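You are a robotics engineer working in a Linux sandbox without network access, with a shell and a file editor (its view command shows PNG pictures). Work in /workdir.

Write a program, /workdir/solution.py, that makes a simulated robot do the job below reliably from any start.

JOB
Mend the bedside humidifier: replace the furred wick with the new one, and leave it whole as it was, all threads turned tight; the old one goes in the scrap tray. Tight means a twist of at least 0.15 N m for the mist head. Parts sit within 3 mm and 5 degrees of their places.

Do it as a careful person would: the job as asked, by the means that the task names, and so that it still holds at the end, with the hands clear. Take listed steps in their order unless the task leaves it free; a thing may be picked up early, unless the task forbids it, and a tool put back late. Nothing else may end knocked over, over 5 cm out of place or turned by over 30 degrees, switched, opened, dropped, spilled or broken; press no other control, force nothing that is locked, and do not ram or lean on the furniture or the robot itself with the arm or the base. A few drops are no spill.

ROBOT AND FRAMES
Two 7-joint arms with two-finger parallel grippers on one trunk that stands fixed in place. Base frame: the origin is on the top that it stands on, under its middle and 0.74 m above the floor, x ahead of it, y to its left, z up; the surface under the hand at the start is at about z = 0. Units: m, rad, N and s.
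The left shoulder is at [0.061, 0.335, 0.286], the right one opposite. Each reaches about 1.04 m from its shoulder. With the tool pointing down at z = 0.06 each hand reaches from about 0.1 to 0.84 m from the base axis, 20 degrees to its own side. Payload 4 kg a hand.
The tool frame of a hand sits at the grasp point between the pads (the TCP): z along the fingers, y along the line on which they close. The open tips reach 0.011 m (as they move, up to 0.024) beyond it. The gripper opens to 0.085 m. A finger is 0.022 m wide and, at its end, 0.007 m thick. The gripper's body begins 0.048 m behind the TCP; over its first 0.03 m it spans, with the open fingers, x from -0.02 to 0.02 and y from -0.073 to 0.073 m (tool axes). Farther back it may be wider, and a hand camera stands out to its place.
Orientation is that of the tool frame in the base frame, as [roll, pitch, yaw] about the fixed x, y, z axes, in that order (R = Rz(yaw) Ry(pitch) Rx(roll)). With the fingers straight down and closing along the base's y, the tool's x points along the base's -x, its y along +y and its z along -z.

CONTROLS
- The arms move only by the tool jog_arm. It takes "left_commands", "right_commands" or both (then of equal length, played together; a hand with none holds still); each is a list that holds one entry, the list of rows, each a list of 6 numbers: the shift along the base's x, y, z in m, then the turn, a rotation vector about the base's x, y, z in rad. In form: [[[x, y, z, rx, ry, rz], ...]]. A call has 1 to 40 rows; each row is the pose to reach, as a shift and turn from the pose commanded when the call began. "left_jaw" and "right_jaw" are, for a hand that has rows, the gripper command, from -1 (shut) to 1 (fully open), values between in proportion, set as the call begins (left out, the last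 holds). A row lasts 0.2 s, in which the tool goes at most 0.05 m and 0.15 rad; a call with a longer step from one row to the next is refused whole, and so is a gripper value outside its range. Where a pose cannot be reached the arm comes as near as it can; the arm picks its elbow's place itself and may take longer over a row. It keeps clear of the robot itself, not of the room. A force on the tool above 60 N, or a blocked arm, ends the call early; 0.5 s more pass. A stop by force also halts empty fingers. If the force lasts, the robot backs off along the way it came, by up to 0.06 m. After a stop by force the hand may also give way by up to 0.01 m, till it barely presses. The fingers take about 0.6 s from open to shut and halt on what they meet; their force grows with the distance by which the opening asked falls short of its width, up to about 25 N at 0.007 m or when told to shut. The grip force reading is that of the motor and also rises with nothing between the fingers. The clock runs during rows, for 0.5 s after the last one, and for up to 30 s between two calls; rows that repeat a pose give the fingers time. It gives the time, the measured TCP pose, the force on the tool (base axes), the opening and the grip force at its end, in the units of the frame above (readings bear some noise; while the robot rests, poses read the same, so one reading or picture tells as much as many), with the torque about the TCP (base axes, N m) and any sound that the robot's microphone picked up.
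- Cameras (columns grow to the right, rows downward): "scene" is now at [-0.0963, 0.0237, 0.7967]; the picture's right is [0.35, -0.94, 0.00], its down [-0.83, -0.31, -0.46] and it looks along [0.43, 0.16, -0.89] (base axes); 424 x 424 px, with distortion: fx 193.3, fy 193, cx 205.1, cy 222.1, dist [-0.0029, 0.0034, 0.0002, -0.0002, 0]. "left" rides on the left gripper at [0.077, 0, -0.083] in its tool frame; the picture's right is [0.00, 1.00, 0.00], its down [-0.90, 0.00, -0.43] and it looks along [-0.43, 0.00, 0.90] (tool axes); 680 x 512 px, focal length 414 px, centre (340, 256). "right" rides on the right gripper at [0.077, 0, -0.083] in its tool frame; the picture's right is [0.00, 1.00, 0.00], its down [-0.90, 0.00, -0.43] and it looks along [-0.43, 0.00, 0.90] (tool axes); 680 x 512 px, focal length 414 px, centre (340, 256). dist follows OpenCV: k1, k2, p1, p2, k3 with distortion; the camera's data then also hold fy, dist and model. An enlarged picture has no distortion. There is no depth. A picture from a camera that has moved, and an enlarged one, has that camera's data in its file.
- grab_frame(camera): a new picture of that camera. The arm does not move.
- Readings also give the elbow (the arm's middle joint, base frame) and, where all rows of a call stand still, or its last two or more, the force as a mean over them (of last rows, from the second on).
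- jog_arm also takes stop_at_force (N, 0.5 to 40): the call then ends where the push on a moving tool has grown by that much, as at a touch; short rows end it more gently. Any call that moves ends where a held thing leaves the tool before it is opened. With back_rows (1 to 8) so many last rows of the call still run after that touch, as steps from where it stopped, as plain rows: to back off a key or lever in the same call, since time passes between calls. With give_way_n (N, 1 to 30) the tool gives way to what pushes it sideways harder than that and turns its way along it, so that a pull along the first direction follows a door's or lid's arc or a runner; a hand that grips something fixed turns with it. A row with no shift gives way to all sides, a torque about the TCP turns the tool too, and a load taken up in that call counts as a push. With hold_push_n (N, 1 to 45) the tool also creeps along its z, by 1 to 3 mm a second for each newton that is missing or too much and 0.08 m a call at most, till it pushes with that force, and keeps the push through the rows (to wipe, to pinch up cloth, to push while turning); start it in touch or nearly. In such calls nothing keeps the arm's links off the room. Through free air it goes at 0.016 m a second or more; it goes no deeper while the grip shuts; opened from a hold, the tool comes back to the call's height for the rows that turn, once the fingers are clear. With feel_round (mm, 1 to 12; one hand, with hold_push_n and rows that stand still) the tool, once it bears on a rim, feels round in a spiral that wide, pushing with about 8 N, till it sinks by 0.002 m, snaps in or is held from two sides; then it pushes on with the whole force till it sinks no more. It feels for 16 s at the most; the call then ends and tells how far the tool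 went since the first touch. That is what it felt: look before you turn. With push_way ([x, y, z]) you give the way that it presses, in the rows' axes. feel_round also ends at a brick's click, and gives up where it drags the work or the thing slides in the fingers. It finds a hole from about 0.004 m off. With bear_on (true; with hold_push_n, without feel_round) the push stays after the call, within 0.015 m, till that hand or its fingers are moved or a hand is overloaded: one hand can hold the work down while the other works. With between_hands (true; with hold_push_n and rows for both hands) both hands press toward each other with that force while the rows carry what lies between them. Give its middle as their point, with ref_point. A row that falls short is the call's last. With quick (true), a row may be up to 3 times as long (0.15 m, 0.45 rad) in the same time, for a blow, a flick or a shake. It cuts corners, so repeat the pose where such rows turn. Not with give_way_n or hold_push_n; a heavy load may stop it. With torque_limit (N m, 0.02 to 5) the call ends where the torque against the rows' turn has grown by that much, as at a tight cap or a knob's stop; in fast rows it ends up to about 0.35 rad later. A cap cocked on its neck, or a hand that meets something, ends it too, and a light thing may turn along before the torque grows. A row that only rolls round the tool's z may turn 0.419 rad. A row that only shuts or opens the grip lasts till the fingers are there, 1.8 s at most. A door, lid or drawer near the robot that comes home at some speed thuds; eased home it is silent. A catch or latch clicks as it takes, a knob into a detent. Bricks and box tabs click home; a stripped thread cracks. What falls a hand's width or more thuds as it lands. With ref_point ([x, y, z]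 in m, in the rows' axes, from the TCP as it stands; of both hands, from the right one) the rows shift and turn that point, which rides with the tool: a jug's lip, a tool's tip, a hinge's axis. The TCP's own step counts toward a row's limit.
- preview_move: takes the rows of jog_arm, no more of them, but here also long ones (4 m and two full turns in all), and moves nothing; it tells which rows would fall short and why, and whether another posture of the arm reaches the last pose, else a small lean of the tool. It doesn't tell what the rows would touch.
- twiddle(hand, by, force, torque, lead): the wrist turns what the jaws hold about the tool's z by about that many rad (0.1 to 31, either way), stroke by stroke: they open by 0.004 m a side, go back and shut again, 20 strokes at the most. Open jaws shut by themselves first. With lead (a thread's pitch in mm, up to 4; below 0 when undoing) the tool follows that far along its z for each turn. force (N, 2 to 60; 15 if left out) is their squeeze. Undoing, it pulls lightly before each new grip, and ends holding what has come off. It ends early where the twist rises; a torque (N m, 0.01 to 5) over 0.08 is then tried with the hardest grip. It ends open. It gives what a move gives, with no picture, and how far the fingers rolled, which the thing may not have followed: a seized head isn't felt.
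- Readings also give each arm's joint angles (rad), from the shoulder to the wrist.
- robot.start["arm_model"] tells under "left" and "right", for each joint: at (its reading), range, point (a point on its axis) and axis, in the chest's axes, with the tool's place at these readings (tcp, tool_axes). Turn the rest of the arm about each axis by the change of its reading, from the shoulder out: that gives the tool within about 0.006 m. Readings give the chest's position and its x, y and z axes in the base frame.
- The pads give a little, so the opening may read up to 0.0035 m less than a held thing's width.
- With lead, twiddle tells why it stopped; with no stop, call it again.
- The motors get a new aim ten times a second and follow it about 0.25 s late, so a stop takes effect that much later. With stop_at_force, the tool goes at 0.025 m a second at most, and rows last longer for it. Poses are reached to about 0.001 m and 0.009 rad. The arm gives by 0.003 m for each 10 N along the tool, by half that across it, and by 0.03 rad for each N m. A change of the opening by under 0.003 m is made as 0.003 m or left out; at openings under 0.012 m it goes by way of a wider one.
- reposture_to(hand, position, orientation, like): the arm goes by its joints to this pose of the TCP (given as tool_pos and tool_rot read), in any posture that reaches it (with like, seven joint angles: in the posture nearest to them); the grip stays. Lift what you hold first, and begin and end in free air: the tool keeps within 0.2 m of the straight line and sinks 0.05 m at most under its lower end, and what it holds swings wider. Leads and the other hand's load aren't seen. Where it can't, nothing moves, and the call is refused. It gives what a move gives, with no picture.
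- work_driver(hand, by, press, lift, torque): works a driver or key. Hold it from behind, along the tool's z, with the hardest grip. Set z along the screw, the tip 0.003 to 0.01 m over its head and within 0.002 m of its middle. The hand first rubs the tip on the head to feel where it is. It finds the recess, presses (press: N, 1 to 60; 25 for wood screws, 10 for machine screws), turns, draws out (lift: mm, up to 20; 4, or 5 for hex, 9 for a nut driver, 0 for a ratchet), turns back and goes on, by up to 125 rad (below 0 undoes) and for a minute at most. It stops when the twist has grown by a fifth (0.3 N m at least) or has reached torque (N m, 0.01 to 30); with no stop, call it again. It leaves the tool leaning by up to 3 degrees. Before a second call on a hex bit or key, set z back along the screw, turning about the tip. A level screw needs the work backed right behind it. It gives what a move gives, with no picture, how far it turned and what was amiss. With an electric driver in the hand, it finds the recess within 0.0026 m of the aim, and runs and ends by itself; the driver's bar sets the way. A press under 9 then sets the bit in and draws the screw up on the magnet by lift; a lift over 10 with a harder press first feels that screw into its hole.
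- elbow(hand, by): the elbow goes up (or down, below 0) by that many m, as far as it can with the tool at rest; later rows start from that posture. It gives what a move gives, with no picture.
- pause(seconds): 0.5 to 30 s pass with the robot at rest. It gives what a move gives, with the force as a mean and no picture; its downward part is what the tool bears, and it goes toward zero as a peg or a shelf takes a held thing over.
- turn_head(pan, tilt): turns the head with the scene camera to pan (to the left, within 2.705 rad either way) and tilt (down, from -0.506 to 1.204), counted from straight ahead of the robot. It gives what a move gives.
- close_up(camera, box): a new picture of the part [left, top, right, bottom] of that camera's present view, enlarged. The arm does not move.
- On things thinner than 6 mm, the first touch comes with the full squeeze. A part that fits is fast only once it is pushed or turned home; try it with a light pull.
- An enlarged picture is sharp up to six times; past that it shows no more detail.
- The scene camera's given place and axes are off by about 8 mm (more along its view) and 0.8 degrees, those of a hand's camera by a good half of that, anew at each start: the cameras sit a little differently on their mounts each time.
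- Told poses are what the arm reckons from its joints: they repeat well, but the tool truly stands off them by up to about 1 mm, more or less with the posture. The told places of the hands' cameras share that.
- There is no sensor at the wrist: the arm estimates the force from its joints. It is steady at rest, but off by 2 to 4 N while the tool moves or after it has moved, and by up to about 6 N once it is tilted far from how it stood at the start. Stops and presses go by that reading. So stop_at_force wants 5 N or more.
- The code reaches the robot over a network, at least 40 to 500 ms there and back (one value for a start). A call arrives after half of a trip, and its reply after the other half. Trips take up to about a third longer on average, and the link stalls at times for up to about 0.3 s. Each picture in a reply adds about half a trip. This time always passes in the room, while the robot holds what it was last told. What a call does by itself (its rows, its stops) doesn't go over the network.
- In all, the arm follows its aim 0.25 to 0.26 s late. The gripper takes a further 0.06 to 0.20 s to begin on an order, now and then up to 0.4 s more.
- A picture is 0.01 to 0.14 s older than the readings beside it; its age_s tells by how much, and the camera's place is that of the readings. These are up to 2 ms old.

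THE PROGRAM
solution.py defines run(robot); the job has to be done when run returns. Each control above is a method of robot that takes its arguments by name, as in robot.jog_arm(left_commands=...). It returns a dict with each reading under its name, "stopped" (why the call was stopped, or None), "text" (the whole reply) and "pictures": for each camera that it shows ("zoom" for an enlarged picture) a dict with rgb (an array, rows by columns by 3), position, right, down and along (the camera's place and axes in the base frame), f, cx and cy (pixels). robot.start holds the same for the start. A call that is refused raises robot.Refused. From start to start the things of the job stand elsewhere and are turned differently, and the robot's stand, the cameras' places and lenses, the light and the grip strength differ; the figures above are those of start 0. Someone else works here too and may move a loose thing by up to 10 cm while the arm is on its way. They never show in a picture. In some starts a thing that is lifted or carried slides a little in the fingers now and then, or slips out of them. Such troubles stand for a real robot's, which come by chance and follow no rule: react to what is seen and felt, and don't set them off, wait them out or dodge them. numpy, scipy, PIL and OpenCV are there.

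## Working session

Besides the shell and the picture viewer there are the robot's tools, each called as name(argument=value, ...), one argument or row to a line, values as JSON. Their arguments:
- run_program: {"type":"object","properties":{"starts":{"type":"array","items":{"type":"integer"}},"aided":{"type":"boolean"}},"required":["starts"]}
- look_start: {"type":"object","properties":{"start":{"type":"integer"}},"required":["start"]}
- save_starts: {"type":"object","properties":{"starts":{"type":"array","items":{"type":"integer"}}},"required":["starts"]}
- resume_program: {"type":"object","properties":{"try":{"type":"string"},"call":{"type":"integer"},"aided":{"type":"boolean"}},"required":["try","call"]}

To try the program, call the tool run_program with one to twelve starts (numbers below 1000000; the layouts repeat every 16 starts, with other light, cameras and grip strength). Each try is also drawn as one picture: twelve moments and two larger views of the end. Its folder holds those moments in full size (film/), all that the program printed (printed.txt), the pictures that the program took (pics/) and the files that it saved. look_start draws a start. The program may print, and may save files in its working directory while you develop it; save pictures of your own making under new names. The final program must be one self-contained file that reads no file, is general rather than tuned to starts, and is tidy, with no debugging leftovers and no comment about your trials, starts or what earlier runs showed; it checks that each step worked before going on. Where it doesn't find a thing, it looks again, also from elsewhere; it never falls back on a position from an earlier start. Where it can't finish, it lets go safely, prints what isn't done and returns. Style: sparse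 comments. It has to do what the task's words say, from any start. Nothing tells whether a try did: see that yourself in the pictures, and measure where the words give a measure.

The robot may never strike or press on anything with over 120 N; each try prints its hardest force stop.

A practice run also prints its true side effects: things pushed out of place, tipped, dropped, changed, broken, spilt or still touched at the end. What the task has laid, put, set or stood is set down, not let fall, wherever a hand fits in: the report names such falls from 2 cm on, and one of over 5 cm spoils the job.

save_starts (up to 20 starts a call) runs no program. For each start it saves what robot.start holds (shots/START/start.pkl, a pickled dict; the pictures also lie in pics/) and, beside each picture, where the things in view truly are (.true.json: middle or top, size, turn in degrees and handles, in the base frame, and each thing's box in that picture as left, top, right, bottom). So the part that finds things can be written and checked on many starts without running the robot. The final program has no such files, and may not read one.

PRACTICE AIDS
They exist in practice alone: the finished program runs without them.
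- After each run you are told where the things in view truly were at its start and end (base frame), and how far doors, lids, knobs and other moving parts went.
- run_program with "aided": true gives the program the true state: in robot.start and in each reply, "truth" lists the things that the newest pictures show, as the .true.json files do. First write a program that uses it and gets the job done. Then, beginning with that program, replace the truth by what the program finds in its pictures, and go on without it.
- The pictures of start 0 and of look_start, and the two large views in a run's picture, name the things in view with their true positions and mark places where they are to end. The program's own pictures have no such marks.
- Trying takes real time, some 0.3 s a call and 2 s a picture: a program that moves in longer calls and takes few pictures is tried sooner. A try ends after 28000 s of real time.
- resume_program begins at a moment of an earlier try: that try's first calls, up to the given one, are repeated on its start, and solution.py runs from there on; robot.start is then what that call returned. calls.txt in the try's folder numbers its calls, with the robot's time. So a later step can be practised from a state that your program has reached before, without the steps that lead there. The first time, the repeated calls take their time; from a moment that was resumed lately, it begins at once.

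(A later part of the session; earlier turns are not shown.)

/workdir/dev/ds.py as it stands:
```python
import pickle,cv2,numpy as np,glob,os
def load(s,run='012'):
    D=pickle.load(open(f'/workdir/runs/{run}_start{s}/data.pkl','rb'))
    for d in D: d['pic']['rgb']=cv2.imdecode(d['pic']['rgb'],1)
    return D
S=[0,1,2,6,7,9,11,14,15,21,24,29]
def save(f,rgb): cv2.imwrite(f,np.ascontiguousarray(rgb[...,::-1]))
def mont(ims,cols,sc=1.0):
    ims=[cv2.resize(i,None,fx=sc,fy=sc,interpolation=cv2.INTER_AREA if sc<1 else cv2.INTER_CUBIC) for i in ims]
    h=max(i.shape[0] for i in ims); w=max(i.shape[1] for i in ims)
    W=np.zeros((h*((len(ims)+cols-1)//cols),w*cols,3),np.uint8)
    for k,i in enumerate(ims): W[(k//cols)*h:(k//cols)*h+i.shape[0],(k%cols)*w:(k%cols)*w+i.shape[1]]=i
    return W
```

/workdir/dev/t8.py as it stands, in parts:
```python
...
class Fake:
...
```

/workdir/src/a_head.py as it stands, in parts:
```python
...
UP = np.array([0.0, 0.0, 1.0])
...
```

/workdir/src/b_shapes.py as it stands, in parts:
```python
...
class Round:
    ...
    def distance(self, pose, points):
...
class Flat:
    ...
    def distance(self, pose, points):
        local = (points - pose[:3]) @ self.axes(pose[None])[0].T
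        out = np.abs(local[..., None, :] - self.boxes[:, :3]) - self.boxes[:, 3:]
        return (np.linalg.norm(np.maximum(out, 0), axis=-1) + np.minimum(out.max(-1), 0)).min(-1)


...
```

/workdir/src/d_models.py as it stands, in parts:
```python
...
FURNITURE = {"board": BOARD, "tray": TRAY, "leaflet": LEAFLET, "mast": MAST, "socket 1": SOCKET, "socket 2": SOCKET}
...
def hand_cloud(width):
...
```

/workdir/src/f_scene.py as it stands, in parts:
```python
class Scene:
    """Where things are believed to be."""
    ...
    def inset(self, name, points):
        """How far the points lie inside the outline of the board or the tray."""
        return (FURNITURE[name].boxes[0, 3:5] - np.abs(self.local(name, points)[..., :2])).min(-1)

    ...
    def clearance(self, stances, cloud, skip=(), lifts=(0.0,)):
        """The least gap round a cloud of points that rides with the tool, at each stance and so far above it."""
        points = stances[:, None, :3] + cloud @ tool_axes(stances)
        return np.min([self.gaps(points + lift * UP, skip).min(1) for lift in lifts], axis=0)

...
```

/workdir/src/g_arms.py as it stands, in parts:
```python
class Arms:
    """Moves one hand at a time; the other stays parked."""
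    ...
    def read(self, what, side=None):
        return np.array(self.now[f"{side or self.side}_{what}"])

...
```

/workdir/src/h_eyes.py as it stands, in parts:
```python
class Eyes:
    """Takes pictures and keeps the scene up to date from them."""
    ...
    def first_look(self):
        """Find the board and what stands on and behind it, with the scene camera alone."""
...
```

```bash
cd /workdir; cut -c1-230 runs/014_start1/log.txt | grep -v "^ *[0-9.]*  placings" | head -150
```

```text
   0.0 PREPARE left
   1.8   #1 jog_ l 6 {} [419.6 108.7 420.8] F [0.3 0.1 0.3] Tz -0.17 w 0.0853 g 0.2   
   9.6   #2 repo l 0 {} [299.5 559.9 400.3] F [ 0.1 -0.7 -0.6] Tz -0.24 w 0.0853 g 0.1   
  11.4   #3 jog_ r 6 {} [ 391.7 -348.8  420.5] F [ 0.5  1.3 -1.2] Tz 0.02 w 0.0853 g 0.2   
  19.4   #4 repo r 0 {} [ 299.7 -559.7  400.5] F [-0.1  1.3  0.4] Tz 0.18 w 0.0853 g 0.0   
  20.6   #5 turn r 0 {pan: 0.0, tilt: 1.1} [ 299.7 -559.7  400.5] F [-0.1  1.3  0.3] Tz 0.17 w 0.0853 g 0.1   
  20.6  [0] track body () [] True [0.74] err [-1.2  8.2]  0.3s
  20.6  [1] track tray () [] True [0.92] err [-6.4  7.5]  0.5s
  20.6  [2] sight new wick () ['wide'] True [0.6, 0.38, 0.38] err [0.6 8.4 0. ] tilt 0/0  1.2s
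  20.6 CALIBRATE left
  30.4   #9 jog_ l 27 {left_jaw: 1.0} [268.9 -76.8 339.6] F [-1.2  0.4  0.3] Tz -0.01 w 0.0853 g 0.1   
  32.9   #12 jog_ l 7 {left_jaw: 1.0} [268.5 -76.2 230.2] F [-0.4  0.3  0.4] Tz -0.07 w 0.0853 g 0.1   
  40.1   #15 jog_ l 31 {left_jaw: 1.0} [269.3 -76.9 229.9] F [-0.8  0.7 -0.3] Tz -0.14 w 0.0853 g 0.0   
  43.8   #18 jog_ l 13 {left_jaw: 1.0} [269.1 -77.1 250.4] F [-0.1 -0.2 -1.2] Tz -0.08 w 0.0853 g 0.1   
  46.6   #21 jog_ l 9 {left_jaw: 1.0} [268.7 -76.9 229.7] F [ 0.9 -0.2  1.8] Tz -0.09 w 0.0853 g 0.0   
  46.6  [3] track tray () [] True [0.92] err [-1.6  0.6]  0.0s
  46.6 CARRY hood aside left
  46.6  grasps hood aside left 6 1.13 az/pitch [-62.9   0. ] held [ 0.  0. 45.] 0.3s
  46.6  grasps hood aside left 6 1.13 az/pitch [-62.9   0. ] held [ 0.  0. 45.] 0.3s
  50.5   #24 jog_ l 4 {left_jaw: 1.0} [268.7 -84.4 213.7] F [ 0.3 -1.5  0.2] Tz -0.21 w 0.0853 g 0.1   
  50.5  [4] sight hood () [] True [0.77] err [-0.2  0.6  0.4] tilt 0/0 fitted 0.2s
  50.5  grasps hood aside left 6 1.13 az/pitch [-62.9   0. ] held [ 0.  0. 45.] 0.3s
  53.7   #29 jog_ l 5 {left_jaw: 0.22} [268.9 -84.4 213.9] F [ 0.3 -1.4  0.2] Tz -0.21 w 0.0525 g 0.0   
  57.7   #30 jog_ l 17 {stop_at_force: 9} [270.4 -84.1 163.8] F [ 0.5 -0.4  0.5] Tz 0.03 w 0.0525 g 0.1   
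  59.8   #31 jog_ l 5 {left_jaw: -1.0} [270.5 -84.1 164. ] F [ 0.8 -0.2  0.9] Tz 0.07 w 0.0339 g 41.5   
  59.8 PUT aside left
  63.4   #33 jog_ l 14 {} [398.3  -2.5 195.6] F [1.  0.6 0.2] Tz -0.07 w 0.0339 g 41.6   
  63.4  [5] in_hand hood () [] None [0.74] err [-0.3  0.8  0.1] tilt 1/0  0.2s
  70.5   #38 jog_ l 27 {stop_at_force: 7} [397.2  -3.   96.2] F [-0.2 -0.6  0.6] Tz 0.05 w 0.0339 g 42.4 stopped in row 27 (left hand): the force on the tool changed by as muc  
  72.2   #39 jog_ l 5 {left_jaw: 0.22} [397.3  -3.   96.2] F [-0.2 -0.6  0.1] Tz 0.03 w 0.0519 g 0.0   
  73.6   #40 jog_ l 4 {} [397.1  -2.8 145.9] F [ 1.1 -0.8 -0.9] Tz -0.05 w 0.0519 g 0.0   
  73.6  [6] sight hood () [] True [0.72] err [-0.6  0.5  0. ] tilt 0/0  0.2s
  73.6 CARRY mist head aside left
  73.6  grasps mist head aside left 3 1.59 az/pitch [-62.9   0. ] held [ 0.   0.  13.8] 0.2s
  73.6  grasps mist head aside left 3 1.59 az/pitch [-62.9   0. ] held [ 0.   0.  13.8] 0.2s
  77.3   #44 jog_ l 9 {left_jaw: 1.0} [270.2 -83.5 169.2] F [ 0.3 -0.6  0.6] Tz -0.12 w 0.0847 g 0.1   
  77.3  [7] sight mist head () [] True [0.89] err [-0.2  0.8 -0. ] tilt 0/0 fitted 0.2s
  77.3  grasps mist head aside left 3 1.59 az/pitch [-63.   0.] held [ 0.   0.  13.8] 0.2s
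  80.7   #49 jog_ l 5 {left_jaw: 0.46} [270.1 -83.6 169. ] F [ 0.2 -0.5  0.7] Tz -0.12 w 0.0621 g 0.1   
  84.9   #50 jog_ l 18 {stop_at_force: 9} [269.5 -84.8 118.9] F [-0.1  1.5  1. ] Tz -0.17 w 0.0621 g 0.1   
  86.8   #51 jog_ l 5 {left_jaw: -1.0} [269.9 -84.6 119.1] F [1.1 0.5 0.6] Tz -0.18 w 0.0441 g 41.5   
  86.8 UNSCREW left
  89.6   #52 jog_ l 11 {hold_push_n: 8} [270.  -84.7 119. ] F [-0.8  0.6  5.7] Tz -0.2 w 0.0441 g 41.7   
  92.5   #53 jog_ l 11 {hold_push_n: 8} [269.8 -84.9 119.1] F [0.3 2.1 8.7] Tz -0.3 w 0.0441 g 41.7   
 169.6   #54 twid l 0 {by: -25, lead: -2.0, force: 20} [269.8 -85.1 124.9] F [ 0.1 -0.7  1.2] Tz -0.16 w 0.0647 g 0.1  -15.533 
 189.0   #55 twid l 0 {by: -25, lead: -2.0, force: 20} [270.3 -86.3 130.6] F [-0.2 -0.5 -0.2] Tz -0.09 w 0.0441 g 42.0 it has come off its thread and is still held -3.142 
 189.0 PUT aside left
 197.3   #57 jog_ l 37 {} [ 411.  -133.5  141.3] F [-1.1  0.6  0.2] Tz -0.23 w 0.0441 g 41.6   
 197.3  [8] in_hand mist head () [] None [0.82] err [-0.2  0.5 -0. ] tilt 0/0  0.1s
 204.4   #62 jog_ l 27 {stop_at_force: 7} [ 410.4 -133.6   41.4] F [1.  0.6 0. ] Tz -0.06 w 0.0441 g 41.6 stopped in row 27 (left hand): the force on the tool changed by as muc  
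 206.1   #63 jog_ l 5 {left_jaw: 0.46} [ 410.4 -133.6   41.3] F [ 1.   0.5 -0.7] Tz -0.06 w 0.0615 g 0.1   
 208.1   #64 jog_ l 7 {} [ 410.3 -133.5  135.5] F [1.  0.3 0.3] Tz -0.03 w 0.0615 g 0.0   
 208.1  [9] sight mist head () [] True [0.87] err [0.1 0.4 0. ] tilt 0/0  0.2s
 208.1 CARRY old wick tray left
 208.1  grasps old wick tray left 18 3.10 az/pitch [-104.7  -44.7] held [-31.7  -0.   44.8] 5.5s
 208.1  grasps old wick tray left 18 3.10 az/pitch [-104.7  -44.7] held [-31.7  -0.   44.8] 5.4s
 224.8   #68 jog_ l 21 {left_jaw: 1.0} [272.5 -75.8 178.9] F [0.3 0.4 3.2] Tz -0.22 w 0.0853 g 0.1   
 224.8  [11] track body () [] True [0.72] err [0. 2.]  0.1s
 224.8  [10] sight old wick () [] True [0.72, 0.41] err [0. 2. 0.] tilt 0/0 fitted 0.1s
 224.8  grasps old wick tray left 18 2.97 az/pitch [-104.6  -44.7] held [-31.7  -0.   44.8] 5.5s
 232.9   #73 jog_ l 5 {left_jaw: -0.06} [272.1 -75.8 178.7] F [0.1 0.8 3. ] Tz -0.21 w 0.04 g 0.1   
 236.8   #74 jog_ l 16 {stop_at_force: 9} [272.5 -75.2 129.5] F [0.8 0.9 1.3] Tz -0.18 w 0.04 g 0.0   
 238.4   #75 jog_ l 5 {left_jaw: -1.0} [272.6 -75.2 129.6] F [0.7 0.8 1.5] Tz -0.16 w 0.0215 g 41.4   
 238.4 PUT tray left
 244.3   #77 jog_ l 23 {} [269.4 104.5 154.7] F [-0.9 -0.4  0.5] Tz -0.11 w 0.0215 g 41.8   
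 244.3  [12] in_hand old wick () [] None [0.77] err [ 0.8  2.1 -0.4] tilt 73/74  0.1s
 244.3  [13] track tray () [] True [0.86] err [-1.2  0.7]  0.0s
 251.6   #82 jog_ l 26 {stop_at_force: 7} [269.2 102.5  56.4] F [-0.4 -1.9  1.3] Tz 0.13 w 0.0215 g 41.5   
 253.2   #83 jog_ l 5 {left_jaw: -0.06} [269.5 102.3  55.6] F [-0.1 -1.1 -0.3] Tz 0.04 w 0.0403 g 0.0   
 255.0   #84 jog_ l 6 {} [269.4 102.8 135.3] F [ 0.2 -1.1 -1.4] Tz -0.15 w 0.0403 g 0.1   
 255.0  [14] sight old wick () [] True [0.4] err [-0.3  0.9  0. ] tilt 90/90  0.2s
 255.0 CARRY new wick seat left
 255.0  grasps new wick seat left 6 0.82 az/pitch [-74.9   0. ] held [ 0.   0.  53.3] 0.9s
 255.0  grasps new wick seat left 6 0.82 az/pitch [-74.9   0. ] held [ 0.   0.  53.3] 0.9s
 261.1   #88 jog_ l 14 {left_jaw: 1.0} [ 308.5 -202.   155.9] F [-1.   0.  -0.6] Tz -0.07 w 0.0853 g 0.0   
 261.1  [15] sight new wick () [] True [0.64] err [-0.   0.6  0. ] tilt 0/0  0.2s
 261.1  grasps new wick seat left 6 0.74 az/pitch [-74.6   0. ] held [ 0.   0.  53.3] 0.9s
 265.3   #93 jog_ l 5 {left_jaw: -0.06} [ 308.5 -201.8  155.8] F [-0.8  0.  -0.8] Tz -0.07 w 0.0403 g 0.0   
 269.2   #94 jog_ l 16 {stop_at_force: 9} [ 307.1 -203.1  106.3] F [ 0.1 -0.3  1. ] Tz -0.2 w 0.0403 g 0.0   
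 271.2   #95 jog_ l 5 {left_jaw: -1.0} [ 307.5 -203.2  107.3] F [ 0.2 -0.1  1.6] Tz -0.17 w 0.0215 g 41.7   
 271.2 PUT seat left
 274.3   #97 jog_ l 11 {} [269.3 -83.2 211.2] F [1.8 0.5 0.5] Tz -0.14 w 0.0215 g 41.6   
 274.3  [16] in_hand new wick () [] None [0.62] err [0.  0.7 0.2] tilt 1/1  0.2s
 274.3  [17] track body () [] True [0.7] err [0.3 1.3]  0.1s
 281.1   #102 jog_ l 25 {stop_at_force: 7} [270.8 -86.  129.3] F [0.7 0.3 1.1] Tz -0.12 w 0.0215 g 41.7 stopped in row 25 (left hand): the force on the tool changed by as muc  
 282.8   #103 jog_ l 5 {left_jaw: -0.06} [270.8 -86.  129.3] F [0.6 0.2 0.6] Tz -0.11 w 0.0403 g 0.0   
 284.2   #104 jog_ l 4 {} [270.4 -86.1 179.4] F [-0.5  1.4 -0.3] Tz -0.16 w 0.0403 g 0.1   
 284.2  [19] track body () [] True [0.69] err [0.4 1.4]  0.1s
 284.2  [18] sight new wick () [] True [0.69, 0.56] err [0.4 1.4 0. ] tilt 0/0 fitted 0.2s
 284.2 CARRY mist head seat left
 284.2  grasps mist head seat left 6 1.18 az/pitch [-74.7   0. ] held [ 0.   0.  13.8] 0.3s
 284.2  grasps mist head seat left 6 1.18 az/pitch [-74.7   0. ] held [ 0.   0.  13.8] 0.3s
 287.9   #108 jog_ l 9 {left_jaw: 1.0} [ 411.5 -132.8  134.5] F [-0.2 -0.3  1.1] Tz 0.02 w 0.0853 g 0.0   
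 287.9  [20] sight mist head () [] True [0.87] err [0.  0.4 0. ] tilt 0/0  0.2s
 287.9  grasps mist head seat left 6 1.18 az/pitch [-74.8   0. ] held [ 0.   0.  13.8] 0.3s
 290.8   #113 jog_ l 5 {left_jaw: 0.46} [ 411.5 -132.8  134.9] F [-0.1 -0.3  1.1] Tz 0.02 w 0.0623 g 0.1   
 296.5   #114 jog_ l 25 {stop_at_force: 9} [ 410.7 -134.1   40.8] F [ 2.  -0.7  0.1] Tz -0.17 w 0.0623 g 0.2   
 298.1   #115 jog_ l 5 {left_jaw: -1.0} [ 411.2 -134.1   41.1] F [ 0.8 -1.   0.3] Tz -0.19 w 0.0432 g 42.1   
 298.1 PUT seat left
 301.3   #117 jog_ l 12 {} [270.  -84.6 162.1] F [-0.3 -0.2 -0.3] Tz 0.07 w 0.0432 g 41.9   
 301.3  [21] in_hand mist head () [] None [0.79] err [0.1 0.5 0.2] tilt 0/0  0.1s
 301.3  [22] track body () [] True [0.71] err [0.4 1.2]  0.1s
 305.8   #122 jog_ l 17 {stop_at_force: 7} [270.2 -85.3 125.4] F [-1.5  0.1  2. ] Tz -0.29 w 0.0429 g 41.2 stopped in row 14 (left hand): the force on the tool changed by as muc  
 307.7   #123 jog_ l 9 {stop_at_force: 7} [270.2 -85.3 125.4] F [-1.6 -1.   1.9] Tz -0.27 w 0.0429 g 41.3 stopped in row 6 (left hand): the force on the tool changed by as much  
 309.5   #124 jog_ l 5 {left_jaw: 0.46} [271.3 -84.4 125.2] F [-1.5  0.   1. ] Tz -0.34 w 0.0621 g 0.1   
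 311.0   #125 jog_ l 4 {} [271.2 -84.5 175.7] F [ 0.1  0.2 -0.6] Tz -0.2 w 0.0621 g 0.0   
 311.0  [23] sight mist head () [] True [0.89] err [-0.   1.2  0.1] tilt 0/0 fitted 0.2s
 311.0 TIGHTEN left
 311.0  grasps mist head None left 3 0.72 az/pitch [-74.7   0. ] held [ 0.   0.  13.8] 0.0s
 311.0  grasps mist head None left 3 0.72 az/pitch [-74.7   0. ] held [ 0.   0.  13.8] 0.0s
 313.3   #129 jog_ l 4 {left_jaw: 1.0} [269.6 -84.5 174.2] F [ 0.7 -0.2 -0.8] Tz -0.06 w 0.0847 g 0.1   
 313.3  [24] sight mist head () [] True [0.88] err [ 0.1  1.9 -0.4] tilt 0/0 fitted 0.2s
 313.3  grasps mist head None left 3 0.72 az/pitch [-74.7   0. ] held [ 0.   0.  13.8] 0.0s
 316.7   #134 jog_ l 5 {left_jaw: 0.46} [269.6 -84.5 174.2] F [ 0.9 -0.2 -0.8] Tz -0.06 w 0.0621 g 0.1   
 320.5   #135 jog_ l 16 {stop_at_force: 9} [270.1 -84.  124.7] F [ 0.2 -0.3  1.5] Tz -0.23 w 0.0621 g 0.0   
 322.5   #136 jog_ l 5 {left_jaw: -1.0} [269.8 -84.1 125. ] F [-0.3 -0.2  1.8] Tz -0.2 w 0.0429 g 41.6   
 386.6   #137 twid l 0 {by: 26, lead: 2.0, force: 20, torque: 0.22} [270.  -85.6 120.4] F [-0.4  0.1  0.5] Tz -0.13 w 0.0635 g 0.0  16.057 
 422.6   MOVED humidifier body [ -4.   1.   0. -30.   0.]
 422.6   MOVED new wick [ -4.   2.   0. -30.   0.]
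 422.6   #138 twid l 0 {by: 26, lead: 2.0, force: 20, torque: 0.22} [266.9 -83.6 119.7] F [ 0.7 -0.3 -0.1] Tz -0.03 w 0.0635 g 0.1 the twist at the wrist rose to the torque asked for 3.368 
 424.2   #139 jog_ l 5 {left_jaw: -1.0} [266.1 -83.4 119.8] F [-1.5  0.6  0.7] Tz -0.07 w 0.0423 g 42.0   
 427.1   #140 jog_ l 11 {hold_push_n: 4} [266.1 -83.4 119.8] F [-2.1  1.7  4.7] Tz -0.05 w 0.0423 g 41.9   
 429.9   MOVED humidifier body [  1.  -1.   0. -14.   0.]
 429.9   MOVED new wick [  1.  -1.   0. -13.   0.]
 429.9   #141 jog_ l 11 {hold_push_n: 4} [267.5 -84.2 119.8] F [ 0.1 -1.   4.4] Tz 0.1 w 0.0423 g 41.1   
 431.9   #142 jog_ l 5 {left_jaw: 0.46} [267.4 -83.1 118.8] F [ 0.9 -0.3  1.5] Tz -0.12 w 0.0629 g 0.1   
 433.4   #143 jog_ l 4 {} [267.8 -83.2 168.9] F [-0.1 -1.   0.3] Tz -0.09 w 0.0629 g 0.1   
 433.4  [25] sight mist head () [] True [0.89] err [ 0.2  1.1 -0.2] tilt 0/0 fitted 0.2s
 433.4 TWIST [0.267, -0.085, 0.105] -207.0 -134.0
 433.4 CARRY hood seat left
 433.4  grasps hood seat left 6 0.60 az/pitch [-61.6   0. ] held [ 0.  0. 45.] 0.3s
 433.4  grasps hood seat left 6 0.60 az/pitch [-61.6   0. ] held [ 0.  0. 45.] 0.3s
 438.6   #147 jog_ l 15 {left_jaw: 1.0} [396.9  -2.7 145.8] F [ 0.2 -0.7  0.8] Tz -0.14 w 0.0853 g 0.0   
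 438.6  [26] sight hood () [] True [0.7] err [-0.4  0.4  0. ] tilt 0/0  0.3s
 438.6  grasps hood seat left 6 0.50 az/pitch [-62.   0.] held [ 0.  0. 45.] 0.3s
 441.9   #152 jog_ l 5 {left_jaw: 0.22} [396.8  -2.7 145.9] F [ 0.2 -0.8  0.7] Tz -0.13 w 0.0525 g 0.1   
 445.7   #153 jog_ l 16 {stop_at_force: 9} [398.   -3.1  95.6] F [ 0.1 -0.3  1.2] Tz -0.06 w 0.0525 g 0.1   
 447.3   #154 jog_ l 5 {left_jaw: -1.0} [397.7  -2.6  96.1] F [ 0.4 -0.7  0. ] Tz -0.15 w 0.0339 g 41.6   
 447.3 PUT seat left
 450.8   #156 jog_ l 13 {} [266.7 -84.  222.2] F [2.  0.5 0.3] Tz -0.05 w 0.0339 g 41.8   
 450.8  [27] in_hand hood () [] None [0.7] err [-0.1  0.4  0.4] tilt 0/0  0.2s
 450.8  [28] track body () [] True [0.7] err [0.7 1. ]  0.1s
 456.7   #161 jog_ l 20 {stop_at_force: 7} [267.6 -84.6 164.1] F [0.3 1.  0.8] Tz -0.11 w 0.0339 g 41.5 stopped in row 20 (left hand): the force on the tool changed by as muc  
 458.5   #162 jog_ l 5 {left_jaw: 0.22} [267.6 -84.6 164. ] F [0.2 1.1 0.9] Tz -0.11 w 0.0519 g 0.0   
 459.9   #163 jog_ l 4 {} [267.4 -85.  214.5] F [-0.2  0.7  1. ] Tz -0.11 w 0.0519 g 0.1   
 459.9  [29] sight hood () [] True [0.77] err [-0.6  0.6  0.3] tilt 0/0 fitted 0.3s
 459.9 SURVEY left
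 467.8   #167 jog_ l 31 {left_jaw: 1.0} [300.  560.4 399.1] F [ 0.  -1.2  0.8] Tz 0.04 w 0.0847 g 0.0   
 467.8  [30] track body () [] True [0.73] err [0.5 0.7]  0.0s
```

```bash
cd /workdir; ls runs/014_start1; grep -n "twiddle" runs/014_start1/calls.txt | cut -c1-600
```

```text
calls.txt
film
film.png
log.txt
pics
printed.txt
snap.pkl
solution.py
54:54 169.6 s twiddle
55:55 189.0 s twiddle
137:137 386.6 s twiddle
138:138 422.6 s twiddle
```

```bash
cd /workdir; grep -n -A14 "UNSCREW" runs/014_start0/log.txt | cut -c1-260 | head -40; grep -n -B3 -A8 "UNSCREW" runs/014_start15/log.txt | cut -c1-260 | head -24
```

```text
44:  89.8 UNSCREW left
45-  92.8   #52 jog_ l 11 {hold_push_n: 8} [337.8 160.6 118.8] F [-1.7 -0.6  8.9] Tz 0.16 w 0.0437 g 24.5   
46-  95.7   #53 jog_ l 11 {hold_push_n: 8} [337.8 160.5 118.9] F [ 0.  -0.8  6.5] Tz 0.09 w 0.0437 g 24.2   
47- 157.9   #54 twid l 0 {by: -25, lead: -2.0, force: 20} [337.9 160.6 123.3] F [ 0.5 -1.  -0.4] Tz -0.05 w 0.0648 g 0.1  -13.265 
48- 194.3   #55 twid l 0 {by: -25, lead: -2.0, force: 20} [337.7 160.9 130.4] F [-0.1 -1.5 -0.5] Tz 0.02 w 0.0437 g 24.7 it has come off its thread and is still held -6.458 
49- 194.3 PUT aside left
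50- 194.3  placings 10 1.66 [363.7  44.2  40.8] az/pitch [-58.   0.] 0.1s
51- 194.3   preview left hand would fall short: row 10, 11, 12, 13, 14, 15 (row 10: joint 6, 7 at its end (1 is at the shoulder); short by 0.006 m and 2.775 rad; another posture of
52- 194.3   preview left hand would fall short: row 11, 12, 13, 14, 15, 16, 17, 18 (row 11: joint 6, 7 at its end (1 is at the shoulder); short by 0.004 m and 2.793 rad; another po
53- 194.3   preview left hand would fall short: row 10, 11, 12, 13, 14, 15 (row 10: joint 6, 7 at its end (1 is at the shoulder); short by 0.006 m and 2.967 rad; another posture of
54- 194.3   preview left hand would fall short: row 11, 12, 13, 14, 15, 16, 17 (row 11: joint 6, 7 at its end (1 is at the shoulder); short by 0.004 m and 2.793 rad; another postur
55- 194.3   preview left hand would fall short: row 10, 11, 12, 13, 14, 15, 16 (row 10: joint 6, 7 at its end (1 is at the shoulder); short by 0.006 m and 2.827 rad; another postur
56- 194.3   preview left hand would fall short: row 11, 12, 13, 14, 15, 16, 17, 18 (row 11: joint 6, 7 at its end (1 is at the shoulder); short by 0.004 m and 2.793 rad; another po
57- 194.3   preview left hand would fall short: row 10, 11, 12, 13, 14 (row 10: joint 6, 7 at its end (1 is at the shoulder); short by 0.012 m and 3.124 rad; another posture of the
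58- 194.3   preview left hand would fall short: row 11, 12, 13, 14, 15, 16, 17, 18 (row 11: joint 6, 7 at its end (1 is at the shoulder); short by 0.004 m and 2.793 rad; another po
--
122: 246.7 UNSCREW left
123- 283.8   MOVED humidifier body [  -1.   -1.    0. -123.    0.]
124- 283.8   #122 twid l 0 {by: -25, lead: -2.0, force: 20} [338.  160.9 132.1] F [-0.4 -1.1 -0.4] Tz -0.07 w 0.0427 g 24.4 it has come off its thread and is still held -7.522 
125- 283.8 PUT aside left
126- 283.8  placings 10 1.62 [363.7  44.2  40.8] az/pitch [-52.   0.] 0.1s
127- 283.8   preview left hand would fall short: row 10, 11, 12, 13, 14, 15 (row 10: joint 6, 7 at its end (1 is at the shoulder); short by 0.006 m and 2.793 rad; another posture of
128- 283.8   preview left hand would fall short: row 11, 12, 13, 14, 15, 16, 17 (row 11: joint 6, 7 at its end (1 is at the shoulder); short by 0.005 m and 2.758 rad; another postur
129- 283.8   preview left hand would fall short: row 10, 11, 12, 13, 14, 15 (row 10: joint 6, 7 at its end (1 is at the shoulder); short by 0.006 m and 2.601 rad; another posture of
130- 283.8   preview left hand would fall short: row 11, 12, 13, 14, 15, 16, 17, 18 (row 11: joint 6, 7 at its end (1 is at the shoulder); short by 0.005 m and 2.758 rad; another po
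131- 283.8   preview left hand would fall short: row 10, 11, 12, 13, 14, 15, 16 (row 10: joint 6, 7 at its end (1 is at the shoulder); short by 0.006 m and 2.67 rad; another posture
132- 283.8   preview left hand would fall short: row 11, 12, 13, 14, 15, 16, 17, 18, 19 (row 11: joint 6, 7 at its end (1 is at the shoulder); short by 0.005 m and 2.758 rad; anothe
133- 283.8   preview left hand would fall short: row 10, 11, 12, 13, 14 (row 10: joint 6, 7 at its end (1 is at the shoulder); short by 0.012 m and 2.985 rad; another posture of the
134- 283.8   preview left hand would fall short: row 11, 12, 13, 14, 15, 16, 17, 18 (row 11: joint 6, 7 at its end (1 is at the shoulder); short by 0.005 m and 2.758 rad; another po
135- 283.8   preview left hand would fall short: row 10, 11, 12, 13 (row 10: joint 6, 7 at its end (1 is at the shoulder); short by 0.011 m and 2.932 rad; another posture of the arm
136- 283.8   preview left hand would fall short: row 11, 12, 13, 14, 15, 16, 17, 18 (row 11: joint 6, 7 at its end (1 is at the shoulder); short by 0.005 m and 2.758 rad; another po
--
195: 333.3 UNSCREW left
196- 352.1   MOVED humidifier body [ 1.  1.  0. 57.  0.]
197- 352.1   #187 twid l 0 {by: -25, lead: -2.0, force: 20} [340.  161.8 130.5] F [-0.6 -0.6 -0.5] Tz 0.09 w 0.0425 g 22.4 it has come off its thread and is still held -4.381 
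198- 352.1 PUT aside left
199- 352.1  placings 10 1.62 [363.7  44.2  40.8] az/pitch [-51.7   0. ] 0.1s
200- 352.1   preview left hand would fall short: row 10, 11, 12, 13, 14, 15 (row 10: joint 6, 7 at its end (1 is at the shoulder); short by 0.006 m and 2.793 rad; another posture of
201- 352.1   preview left hand would fall short: row 11, 12, 13, 14, 15, 16, 17 (row 11: joint 6, 7 at its end (1 is at the shoulder); short by 0.004 m and 2.775 rad; another postur
202- 352.1   preview left hand would fall short: row 10, 11, 12, 13, 14, 15 (row 10: joint 6, 7 at its end (1 is at the shoulder); short by 0.007 m and 2.601 rad; another posture of
41-  72.2   #49 jog_ l 5 {left_jaw: 0.46} [325.8 325.2 168.8] F [-0.4 -1.3 -0.2] Tz 0.04 w 0.0624 g 0.0   
42-  76.2   #50 jog_ l 17 {stop_at_force: 9} [326.8 325.8 119.1] F [-0.5 -0.2 -0.5] Tz -0.05 w 0.0624 g 0.0   
43-  78.1   #51 jog_ l 5 {left_jaw: -1.0} [326.8 325.6 119.3] F [-0.4  0.3 -0.1] Tz -0.06 w 0.0423 g 24.3   
44:  78.1 UNSCREW left
45-  80.9   #52 jog_ l 11 {hold_push_n: 8} [326.8 325.6 119.3] F [-1.6  0.4  6. ] Tz -0.07 w 0.0423 g 23.4   
46-  83.6   #53 jog_ l 11 {hold_push_n: 8} [326.8 325.6 119.4] F [-2.6  0.2  7.2] Tz -0.13 w 0.0423 g 23.5   
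47- 146.4   #54 twid l 0 {by: -25, lead: -2.0, force: 20} [326.7 324.5 123.4] F [ 0.8  0.2 -1.3] Tz -0.09 w 0.0641 g 0.0  -13.439 
48- 181.8   #55 twid l 0 {by: -25, lead: -2.0, force: 20} [326.8 324.2 130.3] F [-1.4 -0.6  0. ] Tz -0.14 w 0.0423 g 24.0 it has come off its thread and is still held -6.283 
49- 181.8 PUT aside left
50- 181.8  placings 10 1.64 [497.4 289.2  40.8] az/pitch [28.5  0. ] 0.0s
51- 181.8   preview left hand would fall short: row 9 (row 9: joint 6, 7 at its end (1 is at the shoulder); short by 0.011 m and 3.264 rad; another posture of the arm reaches the l
52- 181.8   preview left hand would fall short: row 11 (row 11: joint 6, 7 at its end (1 is at the shoulder); short by 0.01 m and 3.316 rad; another posture of the arm reaches the 
--
116- 210.9   #114 jog_ l 5 {left_jaw: 0.46} [326.6 324.  174.6] F [-0.9 -0.2 -0.1] Tz 0.03 w 0.0619 g 0.1   
117- 214.7   #115 jog_ l 16 {stop_at_force: 9} [325.9 325.  124.3] F [-0.5 -1.2  0.9] Tz -0.05 w 0.0619 g 0.1   
118- 216.2   #116 jog_ l 5 {left_jaw: -1.0} [325.8 324.8 124.3] F [-0.3 -1.8  0.6] Tz -0.2 w 0.044 g 23.7   
119: 216.2 UNSCREW left
120- 269.9   MOVED humidifier body [ -1.  -1.   0. -39.   0.]
121- 269.9   #117 twid l 0 {by: -25, lead: -2.0, force: 20} [325.4 325.  130.9] F [-2.   0.  -0.4] Tz -0.09 w 0.0423 g 22.9 it has come off its thread and is still held -7.173 
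122- 269.9 PUT aside left
123- 269.9  placings 10 1.62 [497.4 289.2  40.8] az/pitch [23.2  0. ] 0.0s
124- 269.9   preview left hand would fall short: row 10, 11, 12, 13 (row 10: joint 6, 7 at its end (1 is at the shoulder); short by 0.01 m and 2.845 rad; another posture of the arm 
125- 269.9   preview left hand would fall short: row 11 (row 11: joint 6, 7 at its end (1 is at the shoulder); short by 0.012 m and 3.281 rad; another posture of the arm reaches the
126- 269.9   preview left hand would fall short: row 10, 11, 12, 13, 14 (row 10: joint 6, 7 at its end (1 is at the shoulder); short by 0.01 m and 2.915 rad; another posture of the 
```

```bash
cd /workdir/dev; cat base.py | head -40; sed -n 1,40p t12.py
```

```text
import sys,time,glob,pickle; sys.path.insert(0,'/workdir/dev')
from ds import *
from ds import load as dload
for _f in sorted(glob.glob('/workdir/src/[a-y]_*.py')): exec(compile(open(_f).read(),_f,'exec'))
np.set_printoptions(precision=2,suppress=True,linewidth=170)
def draw(im,view,shape,pose,col=(0,0,255),z=1):
    P,W,ok=[i[0] for i in shape.outline(pose[None],view.eye)]
    px,d=view.project(P); ok=ok&view.sees(px,d)
    for p in px[ok]: cv2.circle(im,tuple(np.int32(((p+.5)*z-.5)*16).tolist()),16,col,-1,cv2.LINE_AA,4)
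    return im
def flatpose(t,turn=0,z=0): return np.r_[t['centre'][:2],z,heading(np.radians(t['yaw'])+turn)]
XY=np.diag([.02,.02,0,0,0,0])[:2]; XYT=np.diag([.02,.02,0,0,0,.05])[[0,1,5]]
DOUBT={'hand':np.r_[[.004]*3,[.008]*3],'scene':np.r_[.008,.008,.012,[.014]*3]}
exec(open('dev/t8.py').read().split('ims=[]')[0])
for n in ([int(a) for a in sys.argv[1:]] or S):
    LOG=[]; r=Fake(n); sc=Scene(); arms=Arms(r,sc); ey=Eyes(r,sc,arms); T=r.D[-1]['truth']
    ov=ey.first_look(); ey.find_sockets([ov]); pl=Planner(sc,arms); print('start',n)
    arms.now=dict(arms.now,**r.D[5]['read']); arms.side=r.D[5]['hand']
    for name,goal in (('hood','aside'),('mist head','aside'),('old wick','tray'),('new wick','seat' if sc.stands('new wick') else 'aside'),('mist head','seat'),('mist head',None),('hood','seat')):
        t=time.time(); g=pl.grasps(name,goal)
        if not g: print('  ',name,goal,'NONE',time.time()-t); break
        c,st,held=g[0]; line=f'   {name:10}{goal} {arms.side} {c:.2f} {np.round(st[:3]*1000)} {np.round(np.degrees(st[3:]))} held {np.round(held[:3]*1000)} {time.time()-t:.1f}s'
        if goal:
            sc.forget(name); o=pl.cheapest(sc,name,*pl.settings(name,goal,held,st,pl.targets(name,goal)),3)[0][1]; ax=tool_axes(o)
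            line+=f' -> {np.round(o[:3]*1000)} {np.round(np.degrees(o[3:]))}'
            if goal=='seat': sc.fitted[name]=SEATS[name]
            else: sc.poses[name]=np.r_[o[:3]+held[:3]@ax,held[3:]@ax]
        print(line)
```

```bash
cd /workdir; cat > dev/t15.py <<'E'
exec(open('dev/t8.py').read().split('ims=[]')[0])
for n in S:
    LOG=[]; r=Fake(n); sc=Scene(); arms=Arms(r,sc); ey=Eyes(r,sc,arms)
    ey.first_look(); b=sc.poses['body']
    st=np.array([[b[0],b[1],0.119,a,0] for a in np.arange(24)*np.pi/12])
    c=sc.clearance(st,hand_cloud(0.065),('body','table','board'))
    d=lambda k: FURNITURE[k].distance(sc.poses[k],b[None,:3]+0.1*UP)[0]
    print(n,'min clear %.3f'%c.min(),'leaflet %.3f mast %.3f'%(d('leaflet'),d('mast')), 'inset %.3f'%sc.inset('board',b[:3]))
E
python dev/t15.py
```

```text
0 min clear 0.050 leaflet 0.222 mast 0.301 inset 0.124
1 min clear 0.050 leaflet 0.251 mast 0.205 inset 0.096
2 min clear 0.050 leaflet 0.179 mast 0.325 inset 0.134
6 min clear 0.050 leaflet 0.160 mast 0.331 inset 0.087
7 min clear 0.050 leaflet 0.204 mast 0.236 inset 0.137
9 min clear 0.050 leaflet 0.164 mast 0.315 inset 0.102
11 min clear 0.050 leaflet 0.249 mast 0.188 inset 0.117
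14 min clear 0.050 leaflet 0.288 mast 0.488 inset 0.146
15 min clear 0.050 leaflet 0.349 mast 0.370 inset 0.072
21 min clear 0.050 leaflet 0.266 mast 0.208 inset 0.112
24 min clear 0.050 leaflet 0.267 mast 0.204 inset 0.091
29 min clear 0.050 leaflet 0.250 mast 0.203 inset 0.129
```

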